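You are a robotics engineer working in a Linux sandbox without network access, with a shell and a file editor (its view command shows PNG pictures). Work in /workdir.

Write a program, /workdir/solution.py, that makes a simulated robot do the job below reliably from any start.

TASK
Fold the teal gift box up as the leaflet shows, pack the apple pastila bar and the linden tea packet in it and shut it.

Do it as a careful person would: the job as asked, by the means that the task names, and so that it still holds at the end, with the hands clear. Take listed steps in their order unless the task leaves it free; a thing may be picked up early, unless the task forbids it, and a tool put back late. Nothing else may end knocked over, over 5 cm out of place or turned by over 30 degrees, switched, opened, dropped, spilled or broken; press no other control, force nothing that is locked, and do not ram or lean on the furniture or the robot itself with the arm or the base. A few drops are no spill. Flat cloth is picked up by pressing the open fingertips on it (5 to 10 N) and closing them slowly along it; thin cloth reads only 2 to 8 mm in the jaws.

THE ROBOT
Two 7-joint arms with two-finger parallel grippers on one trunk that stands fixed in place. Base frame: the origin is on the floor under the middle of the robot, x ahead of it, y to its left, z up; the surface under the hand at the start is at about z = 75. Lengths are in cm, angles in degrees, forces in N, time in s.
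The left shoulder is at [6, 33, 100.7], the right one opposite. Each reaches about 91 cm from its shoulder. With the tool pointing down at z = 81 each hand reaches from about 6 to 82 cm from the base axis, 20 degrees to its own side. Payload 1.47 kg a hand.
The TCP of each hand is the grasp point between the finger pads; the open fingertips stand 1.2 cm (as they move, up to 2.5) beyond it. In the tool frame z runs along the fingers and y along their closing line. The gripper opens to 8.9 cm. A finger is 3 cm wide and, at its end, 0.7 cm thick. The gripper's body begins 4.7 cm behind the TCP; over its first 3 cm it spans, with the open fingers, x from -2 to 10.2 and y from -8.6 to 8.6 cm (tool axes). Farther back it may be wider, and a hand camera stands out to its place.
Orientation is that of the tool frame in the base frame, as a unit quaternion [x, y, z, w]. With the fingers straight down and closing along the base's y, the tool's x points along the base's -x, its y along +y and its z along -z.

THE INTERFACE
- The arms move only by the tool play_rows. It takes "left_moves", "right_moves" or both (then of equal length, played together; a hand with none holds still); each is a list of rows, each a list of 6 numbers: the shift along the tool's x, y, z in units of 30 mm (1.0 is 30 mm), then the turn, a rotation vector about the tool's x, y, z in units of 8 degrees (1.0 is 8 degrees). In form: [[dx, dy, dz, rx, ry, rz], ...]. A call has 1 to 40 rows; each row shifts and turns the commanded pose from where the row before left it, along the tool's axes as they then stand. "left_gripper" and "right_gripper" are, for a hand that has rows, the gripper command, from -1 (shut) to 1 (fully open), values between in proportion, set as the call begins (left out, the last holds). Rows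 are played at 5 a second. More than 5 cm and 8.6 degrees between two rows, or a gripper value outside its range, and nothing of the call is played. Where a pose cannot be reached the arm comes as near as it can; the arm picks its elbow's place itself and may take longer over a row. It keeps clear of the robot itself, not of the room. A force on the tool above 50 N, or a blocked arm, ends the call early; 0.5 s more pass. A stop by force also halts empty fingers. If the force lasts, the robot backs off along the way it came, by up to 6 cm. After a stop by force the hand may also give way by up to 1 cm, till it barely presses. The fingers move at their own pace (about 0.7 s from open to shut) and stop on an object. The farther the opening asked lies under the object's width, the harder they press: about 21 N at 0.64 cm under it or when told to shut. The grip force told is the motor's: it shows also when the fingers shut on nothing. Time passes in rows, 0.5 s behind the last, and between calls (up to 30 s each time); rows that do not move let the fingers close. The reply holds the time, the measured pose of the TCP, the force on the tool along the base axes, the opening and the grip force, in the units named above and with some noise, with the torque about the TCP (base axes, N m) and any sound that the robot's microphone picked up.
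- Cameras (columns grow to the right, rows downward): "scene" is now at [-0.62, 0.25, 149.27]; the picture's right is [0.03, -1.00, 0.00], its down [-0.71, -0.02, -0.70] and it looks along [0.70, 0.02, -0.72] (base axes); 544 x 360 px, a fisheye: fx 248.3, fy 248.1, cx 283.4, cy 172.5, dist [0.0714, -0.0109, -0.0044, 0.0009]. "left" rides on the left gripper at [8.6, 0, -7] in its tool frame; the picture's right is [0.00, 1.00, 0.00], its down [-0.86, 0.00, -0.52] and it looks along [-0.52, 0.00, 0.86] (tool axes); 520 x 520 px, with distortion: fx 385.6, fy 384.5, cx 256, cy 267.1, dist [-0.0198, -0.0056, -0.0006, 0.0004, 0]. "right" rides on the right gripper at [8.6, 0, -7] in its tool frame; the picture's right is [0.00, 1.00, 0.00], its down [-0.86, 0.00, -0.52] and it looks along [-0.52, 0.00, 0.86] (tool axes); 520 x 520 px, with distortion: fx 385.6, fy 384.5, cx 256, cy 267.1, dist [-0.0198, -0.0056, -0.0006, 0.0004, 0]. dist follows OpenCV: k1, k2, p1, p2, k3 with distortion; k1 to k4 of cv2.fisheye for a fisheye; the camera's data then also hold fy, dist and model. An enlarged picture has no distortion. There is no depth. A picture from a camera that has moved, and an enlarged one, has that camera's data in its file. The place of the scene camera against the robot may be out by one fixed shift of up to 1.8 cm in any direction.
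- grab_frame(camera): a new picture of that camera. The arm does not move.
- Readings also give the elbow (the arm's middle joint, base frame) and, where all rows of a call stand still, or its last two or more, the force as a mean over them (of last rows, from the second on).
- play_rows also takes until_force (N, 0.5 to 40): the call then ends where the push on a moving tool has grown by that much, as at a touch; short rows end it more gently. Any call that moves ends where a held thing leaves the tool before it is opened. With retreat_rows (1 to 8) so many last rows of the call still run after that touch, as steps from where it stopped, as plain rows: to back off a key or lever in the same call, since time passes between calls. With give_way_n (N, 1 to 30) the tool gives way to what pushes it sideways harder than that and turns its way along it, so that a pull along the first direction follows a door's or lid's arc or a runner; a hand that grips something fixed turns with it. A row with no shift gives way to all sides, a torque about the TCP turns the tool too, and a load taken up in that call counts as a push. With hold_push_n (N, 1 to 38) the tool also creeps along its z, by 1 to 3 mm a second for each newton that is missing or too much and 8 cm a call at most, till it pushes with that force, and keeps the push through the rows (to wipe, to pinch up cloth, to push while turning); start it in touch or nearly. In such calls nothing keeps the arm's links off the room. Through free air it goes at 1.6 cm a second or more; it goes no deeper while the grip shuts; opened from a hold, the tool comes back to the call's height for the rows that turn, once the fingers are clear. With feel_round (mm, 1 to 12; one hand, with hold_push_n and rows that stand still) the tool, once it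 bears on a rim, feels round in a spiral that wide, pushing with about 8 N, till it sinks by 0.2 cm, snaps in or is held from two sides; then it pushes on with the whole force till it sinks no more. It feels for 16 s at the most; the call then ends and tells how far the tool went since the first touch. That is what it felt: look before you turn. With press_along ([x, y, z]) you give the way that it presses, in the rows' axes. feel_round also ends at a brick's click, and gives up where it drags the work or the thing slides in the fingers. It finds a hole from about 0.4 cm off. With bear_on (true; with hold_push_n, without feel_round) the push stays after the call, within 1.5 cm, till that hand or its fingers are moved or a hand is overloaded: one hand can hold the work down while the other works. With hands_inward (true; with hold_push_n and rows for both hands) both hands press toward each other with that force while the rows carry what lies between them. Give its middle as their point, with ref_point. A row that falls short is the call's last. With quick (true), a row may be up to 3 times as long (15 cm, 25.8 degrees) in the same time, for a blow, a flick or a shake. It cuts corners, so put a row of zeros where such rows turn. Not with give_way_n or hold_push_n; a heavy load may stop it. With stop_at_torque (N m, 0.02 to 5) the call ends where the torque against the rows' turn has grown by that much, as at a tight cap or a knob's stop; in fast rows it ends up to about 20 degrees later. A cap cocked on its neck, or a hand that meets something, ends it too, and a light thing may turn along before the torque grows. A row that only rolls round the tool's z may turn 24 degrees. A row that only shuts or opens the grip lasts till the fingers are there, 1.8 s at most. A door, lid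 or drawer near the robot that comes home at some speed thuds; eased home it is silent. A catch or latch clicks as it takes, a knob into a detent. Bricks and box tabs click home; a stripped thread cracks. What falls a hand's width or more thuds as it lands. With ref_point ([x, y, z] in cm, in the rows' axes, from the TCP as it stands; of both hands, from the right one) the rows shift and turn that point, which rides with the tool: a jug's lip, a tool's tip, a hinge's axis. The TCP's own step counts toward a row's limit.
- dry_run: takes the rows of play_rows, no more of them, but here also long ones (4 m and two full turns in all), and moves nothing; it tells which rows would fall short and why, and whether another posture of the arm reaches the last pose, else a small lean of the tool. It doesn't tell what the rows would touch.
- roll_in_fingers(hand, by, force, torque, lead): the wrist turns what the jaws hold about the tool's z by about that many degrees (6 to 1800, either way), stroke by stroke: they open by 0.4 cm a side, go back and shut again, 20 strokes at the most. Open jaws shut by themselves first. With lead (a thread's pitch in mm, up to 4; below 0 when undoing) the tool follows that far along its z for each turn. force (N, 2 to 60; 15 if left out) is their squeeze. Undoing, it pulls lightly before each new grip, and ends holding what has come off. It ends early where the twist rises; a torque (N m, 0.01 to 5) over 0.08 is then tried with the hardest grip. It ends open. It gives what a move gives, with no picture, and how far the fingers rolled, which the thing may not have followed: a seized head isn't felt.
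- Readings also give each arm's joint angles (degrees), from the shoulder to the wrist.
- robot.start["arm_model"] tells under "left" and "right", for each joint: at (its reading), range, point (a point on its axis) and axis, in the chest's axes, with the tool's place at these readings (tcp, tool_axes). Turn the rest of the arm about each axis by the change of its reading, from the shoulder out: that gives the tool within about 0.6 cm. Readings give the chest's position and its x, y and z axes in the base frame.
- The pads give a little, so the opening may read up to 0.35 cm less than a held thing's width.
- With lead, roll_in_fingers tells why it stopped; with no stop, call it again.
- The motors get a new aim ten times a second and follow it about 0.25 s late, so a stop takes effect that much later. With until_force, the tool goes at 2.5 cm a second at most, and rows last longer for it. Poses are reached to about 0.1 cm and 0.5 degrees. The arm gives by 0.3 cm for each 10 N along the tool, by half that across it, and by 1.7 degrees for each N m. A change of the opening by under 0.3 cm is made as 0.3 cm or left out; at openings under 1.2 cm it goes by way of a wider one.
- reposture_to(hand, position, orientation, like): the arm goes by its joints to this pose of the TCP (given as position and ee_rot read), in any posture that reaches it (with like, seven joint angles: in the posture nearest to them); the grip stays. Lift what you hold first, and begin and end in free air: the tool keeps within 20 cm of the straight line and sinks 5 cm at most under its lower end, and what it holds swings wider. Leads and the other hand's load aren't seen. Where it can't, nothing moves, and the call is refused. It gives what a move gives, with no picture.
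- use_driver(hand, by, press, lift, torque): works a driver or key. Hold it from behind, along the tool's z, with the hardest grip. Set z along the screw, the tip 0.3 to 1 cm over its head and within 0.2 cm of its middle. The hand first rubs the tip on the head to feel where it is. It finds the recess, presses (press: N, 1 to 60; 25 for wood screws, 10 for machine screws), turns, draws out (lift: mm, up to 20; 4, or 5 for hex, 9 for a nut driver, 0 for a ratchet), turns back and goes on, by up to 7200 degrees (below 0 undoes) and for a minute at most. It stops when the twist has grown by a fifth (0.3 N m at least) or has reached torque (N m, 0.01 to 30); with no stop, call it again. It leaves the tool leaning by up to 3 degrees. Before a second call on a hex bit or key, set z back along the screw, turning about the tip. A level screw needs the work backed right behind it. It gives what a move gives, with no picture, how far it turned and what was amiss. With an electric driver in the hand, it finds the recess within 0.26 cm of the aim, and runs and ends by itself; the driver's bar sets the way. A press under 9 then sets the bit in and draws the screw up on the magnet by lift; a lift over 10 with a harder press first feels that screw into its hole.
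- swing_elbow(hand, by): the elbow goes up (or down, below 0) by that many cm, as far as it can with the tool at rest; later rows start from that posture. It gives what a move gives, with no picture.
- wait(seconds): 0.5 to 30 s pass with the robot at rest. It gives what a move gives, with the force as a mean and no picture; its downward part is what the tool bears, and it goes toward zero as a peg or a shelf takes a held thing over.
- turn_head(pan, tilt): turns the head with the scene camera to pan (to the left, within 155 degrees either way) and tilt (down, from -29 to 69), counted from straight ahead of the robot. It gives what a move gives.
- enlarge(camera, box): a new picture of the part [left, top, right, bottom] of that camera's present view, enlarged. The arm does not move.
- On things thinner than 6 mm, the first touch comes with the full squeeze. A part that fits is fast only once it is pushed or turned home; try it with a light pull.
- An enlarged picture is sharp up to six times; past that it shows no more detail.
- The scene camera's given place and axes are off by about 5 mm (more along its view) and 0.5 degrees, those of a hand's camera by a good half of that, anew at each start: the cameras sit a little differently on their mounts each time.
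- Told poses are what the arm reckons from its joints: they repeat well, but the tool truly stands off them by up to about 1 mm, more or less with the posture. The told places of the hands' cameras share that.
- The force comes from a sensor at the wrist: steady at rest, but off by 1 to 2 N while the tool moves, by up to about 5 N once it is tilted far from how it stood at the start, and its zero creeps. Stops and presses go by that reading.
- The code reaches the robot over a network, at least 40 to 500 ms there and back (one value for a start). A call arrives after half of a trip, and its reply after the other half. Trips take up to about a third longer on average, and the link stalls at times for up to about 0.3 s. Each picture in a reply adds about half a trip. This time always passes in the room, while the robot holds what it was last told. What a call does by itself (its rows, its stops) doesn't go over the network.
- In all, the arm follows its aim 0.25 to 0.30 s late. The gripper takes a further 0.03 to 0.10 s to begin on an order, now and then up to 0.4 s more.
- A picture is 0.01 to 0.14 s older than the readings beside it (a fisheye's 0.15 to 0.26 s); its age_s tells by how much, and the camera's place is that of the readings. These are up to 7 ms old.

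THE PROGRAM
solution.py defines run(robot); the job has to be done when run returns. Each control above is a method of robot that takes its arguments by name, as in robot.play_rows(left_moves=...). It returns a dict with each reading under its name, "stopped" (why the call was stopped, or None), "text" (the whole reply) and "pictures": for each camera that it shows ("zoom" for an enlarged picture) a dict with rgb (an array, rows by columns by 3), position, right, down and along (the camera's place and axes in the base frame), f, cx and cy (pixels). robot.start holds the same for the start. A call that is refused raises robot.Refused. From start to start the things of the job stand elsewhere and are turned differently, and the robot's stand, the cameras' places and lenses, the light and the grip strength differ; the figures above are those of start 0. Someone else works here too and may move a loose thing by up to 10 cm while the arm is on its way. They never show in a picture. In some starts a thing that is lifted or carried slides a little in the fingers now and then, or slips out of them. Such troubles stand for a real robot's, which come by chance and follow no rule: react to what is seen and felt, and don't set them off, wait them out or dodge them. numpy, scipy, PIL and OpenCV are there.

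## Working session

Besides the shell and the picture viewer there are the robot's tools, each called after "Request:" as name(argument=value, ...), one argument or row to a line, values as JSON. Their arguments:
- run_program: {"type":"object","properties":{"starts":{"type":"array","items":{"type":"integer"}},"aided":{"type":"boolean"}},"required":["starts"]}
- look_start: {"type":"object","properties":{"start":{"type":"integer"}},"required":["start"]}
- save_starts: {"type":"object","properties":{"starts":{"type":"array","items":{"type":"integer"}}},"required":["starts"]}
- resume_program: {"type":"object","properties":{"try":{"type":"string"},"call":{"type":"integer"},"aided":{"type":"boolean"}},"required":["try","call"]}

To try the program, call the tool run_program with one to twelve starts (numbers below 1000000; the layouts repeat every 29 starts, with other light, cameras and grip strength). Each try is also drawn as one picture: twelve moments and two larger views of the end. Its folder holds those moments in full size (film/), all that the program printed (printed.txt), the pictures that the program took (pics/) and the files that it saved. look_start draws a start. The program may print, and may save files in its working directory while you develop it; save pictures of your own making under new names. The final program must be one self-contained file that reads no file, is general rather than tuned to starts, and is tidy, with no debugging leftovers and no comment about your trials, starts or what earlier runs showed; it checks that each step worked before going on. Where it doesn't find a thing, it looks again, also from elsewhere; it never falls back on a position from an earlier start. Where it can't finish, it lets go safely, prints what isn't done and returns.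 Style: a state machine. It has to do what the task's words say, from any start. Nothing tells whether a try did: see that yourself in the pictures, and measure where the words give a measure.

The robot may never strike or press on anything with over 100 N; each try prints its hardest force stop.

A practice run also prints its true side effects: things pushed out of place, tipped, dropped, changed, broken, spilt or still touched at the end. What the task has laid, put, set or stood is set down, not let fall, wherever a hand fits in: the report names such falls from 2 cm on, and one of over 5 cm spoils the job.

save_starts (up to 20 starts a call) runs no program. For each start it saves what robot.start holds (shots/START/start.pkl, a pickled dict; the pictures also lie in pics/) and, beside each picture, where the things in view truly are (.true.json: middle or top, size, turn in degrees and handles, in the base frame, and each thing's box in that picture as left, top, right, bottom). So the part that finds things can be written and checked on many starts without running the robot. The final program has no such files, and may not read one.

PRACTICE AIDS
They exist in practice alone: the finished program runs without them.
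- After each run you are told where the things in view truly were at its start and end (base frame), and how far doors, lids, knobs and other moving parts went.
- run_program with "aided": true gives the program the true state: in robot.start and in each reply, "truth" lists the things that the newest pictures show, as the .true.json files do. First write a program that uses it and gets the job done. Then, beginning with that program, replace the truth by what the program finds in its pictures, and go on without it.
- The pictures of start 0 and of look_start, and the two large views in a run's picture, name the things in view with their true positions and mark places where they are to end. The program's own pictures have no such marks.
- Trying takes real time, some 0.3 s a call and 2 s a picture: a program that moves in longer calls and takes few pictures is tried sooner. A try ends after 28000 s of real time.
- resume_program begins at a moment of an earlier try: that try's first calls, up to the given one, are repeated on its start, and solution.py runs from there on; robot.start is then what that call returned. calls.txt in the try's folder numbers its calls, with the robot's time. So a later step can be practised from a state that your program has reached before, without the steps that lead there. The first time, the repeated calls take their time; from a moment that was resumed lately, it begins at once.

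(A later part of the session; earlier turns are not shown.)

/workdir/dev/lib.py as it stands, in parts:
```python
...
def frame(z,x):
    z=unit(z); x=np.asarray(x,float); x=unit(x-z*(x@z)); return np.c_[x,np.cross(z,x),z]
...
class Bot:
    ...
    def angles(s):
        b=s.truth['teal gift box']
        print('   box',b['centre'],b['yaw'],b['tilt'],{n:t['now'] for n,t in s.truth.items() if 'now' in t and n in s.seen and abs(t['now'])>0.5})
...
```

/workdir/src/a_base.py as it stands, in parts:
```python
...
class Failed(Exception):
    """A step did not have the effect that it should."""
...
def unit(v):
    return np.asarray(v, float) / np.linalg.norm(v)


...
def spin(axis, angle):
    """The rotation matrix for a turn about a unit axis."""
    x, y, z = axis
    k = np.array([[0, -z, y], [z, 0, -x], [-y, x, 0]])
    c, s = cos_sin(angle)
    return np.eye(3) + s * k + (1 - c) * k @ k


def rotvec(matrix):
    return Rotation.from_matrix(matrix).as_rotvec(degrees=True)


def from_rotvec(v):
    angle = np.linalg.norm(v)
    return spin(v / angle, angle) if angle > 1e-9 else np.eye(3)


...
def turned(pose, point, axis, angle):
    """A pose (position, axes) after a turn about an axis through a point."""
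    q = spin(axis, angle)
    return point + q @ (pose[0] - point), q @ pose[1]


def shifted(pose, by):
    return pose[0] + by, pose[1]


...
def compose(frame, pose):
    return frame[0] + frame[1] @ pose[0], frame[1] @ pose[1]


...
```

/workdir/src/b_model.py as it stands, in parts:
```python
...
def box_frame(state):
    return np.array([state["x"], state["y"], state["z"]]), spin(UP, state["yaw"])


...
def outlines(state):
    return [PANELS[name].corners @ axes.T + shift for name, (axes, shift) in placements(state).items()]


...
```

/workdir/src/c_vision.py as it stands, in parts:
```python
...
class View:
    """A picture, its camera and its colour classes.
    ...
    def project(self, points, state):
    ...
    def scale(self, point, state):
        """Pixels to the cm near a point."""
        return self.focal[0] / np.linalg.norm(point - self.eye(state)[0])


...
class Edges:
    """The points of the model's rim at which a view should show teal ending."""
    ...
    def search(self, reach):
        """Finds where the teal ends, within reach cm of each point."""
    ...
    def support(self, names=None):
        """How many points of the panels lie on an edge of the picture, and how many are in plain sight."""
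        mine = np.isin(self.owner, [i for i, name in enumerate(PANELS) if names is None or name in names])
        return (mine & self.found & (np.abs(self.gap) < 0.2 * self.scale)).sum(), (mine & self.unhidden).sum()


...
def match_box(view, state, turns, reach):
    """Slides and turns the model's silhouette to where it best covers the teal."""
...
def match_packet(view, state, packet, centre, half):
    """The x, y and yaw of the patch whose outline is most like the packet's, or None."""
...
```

```bash
cd /workdir; cat > src/d_arms.py <<'E'


# ---------------------------------------------------------------- the arms

FULL_WIDTH = 8.9
HAND_CAMERA, HAND_SIGHT = np.array([8.6, 0, -7]), unit([-0.52, 0, 0.86])
BALL = 1.42 * UP  # the middle of the rounded end that the shut fingers make, in the tool frame


def fingertip(width=0.0):
    """The point between the fingertips, in the tool frame."""
    return (np.sqrt(5.5 ** 2 - (width / 2 - 0.9) ** 2) - 3.0) * UP


def pad_tip(axes, toward, width):
    """The end of the pad of the finger that lies toward a direction, in the tool frame."""
    return fingertip(width) + np.sign(axes[:, 1] @ toward) * width / 2 * EY


def pointing(along, camera):
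    """Tool axes with the fingers along a direction and the camera on a given side."""
    z = unit(along)
    x = unit(camera - z * (camera @ z))
    return np.column_stack([x, np.cross(z, x), z])


def leaning(lean, camera):
    """Tool axes with the fingers down and the hand leaning toward x and y by a pair of angles."""
    return pointing(-np.tan(np.radians(vec(lean))) - UP, camera)


def posed(point, axes, local=fingertip()):
    """The pose that puts a point of the tool frame at a place."""
    return vec(point) - axes @ local, axes


class Chain:
    """The kinematics of one arm."""

    def __init__(self, start, hand):
        model = start["arm_model"][hand]
        chest, origin = np.array(start["chest axes"]).T, np.array(start["chest position"])
        self.at, self.range = np.array(model["at"]), np.array(model["range"])
        self.points = np.array(model["point"]) @ chest.T + origin
        self.axes = [unit(chest @ axis) for axis in model["axis"]]
        self.tool = chest @ model["tcp"] + origin, chest @ np.array(model["tool_axes"]).T

    def solve(self, pose, joints):
        """Joint angles near the given ones for a pose, and how far they miss it."""
        for _ in range(60):
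            link, pivots, axes = (np.zeros(3), np.eye(3)), [], []
            for point, axis, change in zip(self.points, self.axes, joints - self.at):
                pivots.append(link[0] + link[1] @ point)
                axes.append(link[1] @ axis)
                link = turned(link, pivots[-1], axes[-1], change)
            tool = compose(link, self.tool)
            error = np.r_[pose[0] - tool[0], 20 * np.radians(rotvec(pose[1] @ tool[1].T))]
            if np.abs(error).max() < 0.02:
                break
            slopes = np.r_[np.cross(axes, tool[0] - pivots).T, 20 * np.array(axes).T]
            step = np.degrees(slopes.T @ np.linalg.solve(slopes @ slopes.T + 2 * np.eye(6), error))
            joints = joints + step * min(1, 15 / np.abs(step).max())
            joints[:6] = np.clip(joints[:6], self.range[:6, 0] + 3, self.range[:6, 1] - 3)
        return joints, np.abs(error).max()


class Arms:
    """Moves the hands through poses of the base frame and keeps the latest readings."""

    def __init__(self, robot):
        self.robot, self.reading, self.clicks = robot, robot.start, 0
        self.chains = {hand: Chain(robot.start, hand) for hand in SIDE}
        self.aim = {hand: self.pose(hand) for hand in SIDE}

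    def call(self, control, **arguments):
        reply = getattr(self.robot, control)(**arguments)
        if "left_position" in reply:
            self.reading = reply
        self.clicks += str(reply.get("heard")).count("click")
        return reply

    def pose(self, hand):
        axes = Rotation.from_quat(self.reading[hand + "_ee_rot"]).as_matrix()
        return np.array(self.reading[hand + "_position"], float), axes

    def force(self, hand):
        return np.array(self.reading.get(hand + "_mean force", self.reading[hand + "_ft_force"]))

    def width(self, hand):
        return self.reading[hand + "_gripper_width"]

    def joints(self, hand):
        return np.array(self.reading[hand + "_joint angles"], float)

    def reaches(self, hand, pose):
        """Whether the arm gets to a pose with a little to spare."""
        outward = unit(pose[0] - self.chains[hand].points[0])
        return self.chains[hand].solve(shifted(pose, 1.5 * outward), self.joints(hand))[1] < 0.05

    def subdivide(self, ways, step, turn):
        """Cuts the hands' ways into equally many poses that lie at most a row apart."""
        last, poses = {hand: self.aim[hand] for hand in ways}, {hand: [] for hand in ways}
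        for i in range(max(map(len, ways.values()))):
            goals = {hand: way[min(i, len(way) - 1)] for hand, way in ways.items()}
            legs = {hand: (goal[0] - last[hand][0], rotvec(last[hand][1].T @ goal[1]))
                    for hand, goal in goals.items()}
            count = int(max(max(np.linalg.norm(shift) / step, np.linalg.norm(twist) / turn)
                            for shift, twist in legs.values()) - 1e-6) + 1
            for hand, (shift, twist) in legs.items():
                poses[hand] += [(last[hand][0] + t * shift, last[hand][1] @ from_rotvec(t * twist))
                                for t in np.arange(1, count + 1) / count]
            last = goals
        return poses

    def play(self, ways, width=None, step=3.0, turn=7.0, still=0, **options):
        """Takes each hand through its poses. Tells whether an expected touch ended the move."""
        poses = self.subdivide(ways, step, turn)
        poses = {hand: way + way[-1:] * still for hand, way in poses.items()}
        while any(poses.values()):
            for hand, way in poses.items():
                steps = map(relative, [self.aim[hand], *way], way[:40])
                options[hand + "_moves"] = [[*map(float, np.r_[p / 3, rotvec(r) / 8])] for p, r in steps]
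                if width is not None:
                    options[hand + "_gripper"] = min(1.0, 2 * width / FULL_WIDTH - 1)
            reply = self.call("play_rows", **options)
            short = "out of reach" in reply["text"]
            for hand, way in poses.items():
                goal = way[:40][-1]
                lost = reply["stopped"] or short or "hold_push_n" in options
                self.aim[hand] = self.pose(hand) if lost else goal
                if short and np.linalg.norm(self.pose(hand)[0] - goal[0]) > 2:
                    raise Failed(f"the {hand} hand fell short of its aim")
            if not reply["stopped"]:
                poses = {hand: way[40:] for hand, way in poses.items()}
            elif "until_force" in options and "as was asked" in reply["text"]:
                return True
            elif "left the tool" not in reply["text"]:
                raise Failed(f"the move was stopped: {reply['stopped']}")
            elif "hold_push_n" in options:
                break
            else:
                row = int(re.search(r"stopped in row (\d+)", reply["text"]).group(1))
                rest = {hand: way[min(row, len(way) - 1):] for hand, way in poses.items()}
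                poses = self.subdivide(rest, step, turn)
        return False

    def route(self, hand, goal):
        """A straight way to a pose, rolling the way round that the wrist's last joint allows."""
        start = self.aim[hand]
        bend = np.cross(start[1][:, 2], goal[1][:, 2])
        angle = np.degrees(np.arctan2(np.linalg.norm(bend), start[1][:, 2] @ goal[1][:, 2]))
        swing = bend / (np.linalg.norm(bend) + 1e-12) * angle
        short = rotvec((from_rotvec(swing) @ start[1]).T @ goal[1])[2]
        ways = []
        for roll in (short, short - np.copysign(360, short)):
            count = int(max(np.hypot(roll, angle) / 7.5, np.linalg.norm(goal[0] - start[0]) / 4)) + 1
            way = [(start[0] + t * (goal[0] - start[0]), from_rotvec(t * swing) @ start[1] @ spin(UP, t * roll))
                   for t in np.arange(1, count + 1) / count]
            joints, excess = self.joints(hand), 0
            for pose in way[2::3] + way[-1:]:
                joints = self.chains[hand].solve(pose, joints)[0]
                excess = max(excess, abs(joints[6]) - 168)
            if excess <= 0:
                return way
            ways.append((excess, way))
        return min(ways, key=lambda way: way[0])[1]

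    def travel(self, goals, width=None, still=0):
        self.play({hand: self.route(hand, goal) for hand, goal in goals.items()}, width, 4.5, 8.2, still)

    def shift(self, hand, by):
        """Shifts a hand, whatever it was aimed at, and takes where it ends as its aim."""
        self.play({hand: [shifted(self.aim[hand], by)]}, step=2.5, still=1)
        self.aim[hand] = self.pose(hand)

    def grip(self, hands, width):
        self.play({hand: [self.aim[hand]] for hand in hands}, width, still=3)

    def press(self, hand, force, rows=6, **options):
        """Pushes straight down on what lies just under the fingers."""
        down = [*map(float, -self.aim[hand][1][2])]
        self.play({hand: [self.aim[hand]]}, still=rows, hold_push_n=force, press_along=down, **options)

    def wait(self, seconds):
        self.call("wait", seconds=seconds)
E
cat > src/e_eyes.py <<'E'


# ---------------------------------------------------------------- looking

TABLE_HEIGHT = 75.0
WORK_AREA = np.array([58.0, 0.0, TABLE_HEIGHT])
HEAD_TILT = 52


class Eyes:
    """Takes pictures and keeps the model of the box in step with them."""

    def __init__(self, arms):
        self.arms, self.scene = arms, None
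        self.box = dict.fromkeys([*PANELS, *sum(LENS_ERRORS.values(), []), "yaw"], 0.0)
        self.box.update(zip("xyz", WORK_AREA))

    def face(self, pan=0):
        self.arms.call("turn_head", pan=pan, tilt=HEAD_TILT)
        self.arms.wait(0.5)
        picture = self.arms.call("grab_frame", camera="scene")["pictures"]["scene"]
        self.scene = View(picture)

    def zoom(self, point, half):
        """A close view from the head of what lies within half cm of a point."""
        rows, columns = self.scene.rgb.shape[:2]
        radius = min(half * self.scene.scale(point, self.box), rows / 2 - 1)
        centre = np.clip(self.scene.project(point, self.box), radius, [columns - radius, rows - radius])
        box = [int(v) for v in np.r_[centre - radius, centre + radius]]
        return View(self.arms.call("enlarge", camera="scene", box=box)["pictures"]["zoom"])

    def from_hand(self, hand):
        picture = self.arms.call("grab_frame", camera=hand)["pictures"][hand]
        return View(picture, hand, self.arms.pose(hand)[1])

    def view_from_above(self, hand, target, camera=EX, lean=25, distance=46):
        """Takes a hand to where its camera looks at a point, and takes a picture."""
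        axes = leaning(-lean * camera, camera)
        self.arms.travel({hand: posed(target - distance * axes @ HAND_SIGHT, axes, HAND_CAMERA)}, FULL_WIDTH, 3)
        return self.from_hand(hand)

    @staticmethod
    def agreement(view, state, names=None):
        on_edge, in_sight = Edges(view, state).search(0.4).support(names)
        return on_edge / max(in_sight, 40 if names is None else 6)

    def find_blank(self):
        for pan in (0, 25, -25):
            self.face(pan)
            self.box = match_box(self.scene, self.box, range(0, 360, 4), 40)
            view = self.zoom(compose(box_frame(self.box), (7 * EY, np.eye(3)))[0], 30)
            self.box = fit([view], self.box, {"x": 3, "y": 3, "yaw": 5}, (2.5, 1.5, 1.0, 0.6, 0.4))
            if self.agreement(view, self.box) > 0.6:
                if pan:
                    self.face()
                return
        raise Failed("the flat box is not to be seen")

    def calibrate(self, hand):
        """Sets the head's camera right by the flat blank, seen from three sides by a hand's."""
        target = compose(box_frame(self.box), (4 * EY, np.eye(3)))[0]
        side = SIDE[hand] * EY
        views = [self.view_from_above(hand, target, camera, lean)
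                 for camera, lean in ((side, 5), (EX, 25), (-side, 35))]
        self.arms.travel({hand: parked(hand, self.box)})
        head_view = self.zoom(target, 30)
        loose, reaches = {"x": 3, "y": 3, "yaw": 3}, (3, 2, 1, 0.5)
        by_head, state = fit([head_view], self.box, loose, reaches), fit(views, self.box, loose, reaches)
        for key, error in zip("xy", LENS_ERRORS["scene"]):
            state[error] += state[key] - by_head[key]
        spread = {**loose, "z": 0.5, **dict(zip(LENS_ERRORS["scene"], [1.5] * 3 + [0.5] * 3)),
                  **dict.fromkeys(LENS_ERRORS[hand], 0.3)}
        state = fit([*views, head_view], state, spread, (1, 0.6, 0.4, 0.3, 0.3, 0.3))
        if min(self.agreement(view, state) for view in (*views, head_view)) < 0.6:
            raise Failed("the views of the flat box do not agree")
        self.box = state

    def track(self, angles=None, half=25):
        """Looks at the box and updates its place and the named folds, given how far off they may be."""
        spread = {"x": 0.7, "y": 0.7, "yaw": 2, **(angles or {})}
        rims = np.concatenate(outlines(self.box))
        view = self.zoom((rims.min(0) + rims.max(0)) / 2, half)
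        state = fit([view], self.box, spread)
        if self.agreement(view, state) < 0.7:
            other = fit([view], match_box(view, self.box, range(-40, 41, 4), 12), spread)
            state = max(state, other, key=lambda s: self.agreement(view, s))
        if self.agreement(view, state) < 0.4:
            raise Failed("the box does not look as it should")
        self.box = state
        return view

    def find_packet(self, packet, view, centre, half):
        level = vec([*centre[:2], self.box["z"]])
        found = match_packet(view, self.box, packet, level, half)
        if found is not None:
            packet.place, packet.yaw = vec([*found[:2], level[2]]), found[2]
        return found is not None

    def seek_packet(self, packet):
        """Looks for a packet where it last was, then all over the table, then through the hands' cameras."""
        spots = [WORK_AREA + y * EY for y in (35, -35, 0, 60, -60)]
        for spot in spots if packet.place is None else [packet.place, *spots]:
            if self.find_packet(packet, self.zoom(spot, 25), spot, 35):
                return
        for spot in spots[:3]:
            hand = LEFT if spot[1] > 0 else RIGHT
            found = self.find_packet(packet, self.view_from_above(hand, spot), spot, 35)
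            self.arms.travel({hand: parked(hand, self.box)})
            if found:
                return
        raise Failed(f"the {packet.name} is not to be seen")


def parked(hand, state):
    """Where a hand waits, out of the way and out of the head's view of the work."""
    return np.array([34, 48 * SIDE[hand], state["z"] + 27]), leaning((0, 0), EX)
E
python3 -c "
import numpy as np
for w in (0,3.5,6,8.9): print(np.sqrt(5.5**2-(w/2-.9)**2)-3, 1.2-4.204+np.sqrt(5.5**2-(3.5465-(8.89-w)/2)**2))"; grep -h "out of reach" runs/*/printed.txt | head -3; head -40 runs/058_start17/calls.txt | tail -5
```

```text
2.4258639865002145 2.4221125817660667
2.433921236087251 2.4296863867912
2.0833060108555337 2.0786860762789594
1.2008927622589933 1.195624715376364
  ! right stopped: None err [-5.68 -9.21 -3.51] ['right hand out of reach, approached as far as the arm can: row 8 (row 8: the arm is stretched; short by 2.4 cm and 2.0 degrees)']
  ! left stopped: None err [-0.37  1.45  3.7 ] ['right hand out of reach, approached as far as the arm can: row 13 (row 13: joint 2, 7 at its end (1 is at the shoulder); short by 1.0 cm and 5.0 degrees)']
  ! right stopped: None err [ 1.27 -3.54  3.56] ['right hand out of reach, approached as far as the arm can: row 13 (row 13: joint 2, 7 at its end (1 is at the shoulder); short by 1.0 cm and 5.0 degrees)']
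36 68.8 s play_rows
37 70.9 s play_rows
38 72.6 s play_rows
39 74.4 s play_rows
40 76.3 s play_rows
```

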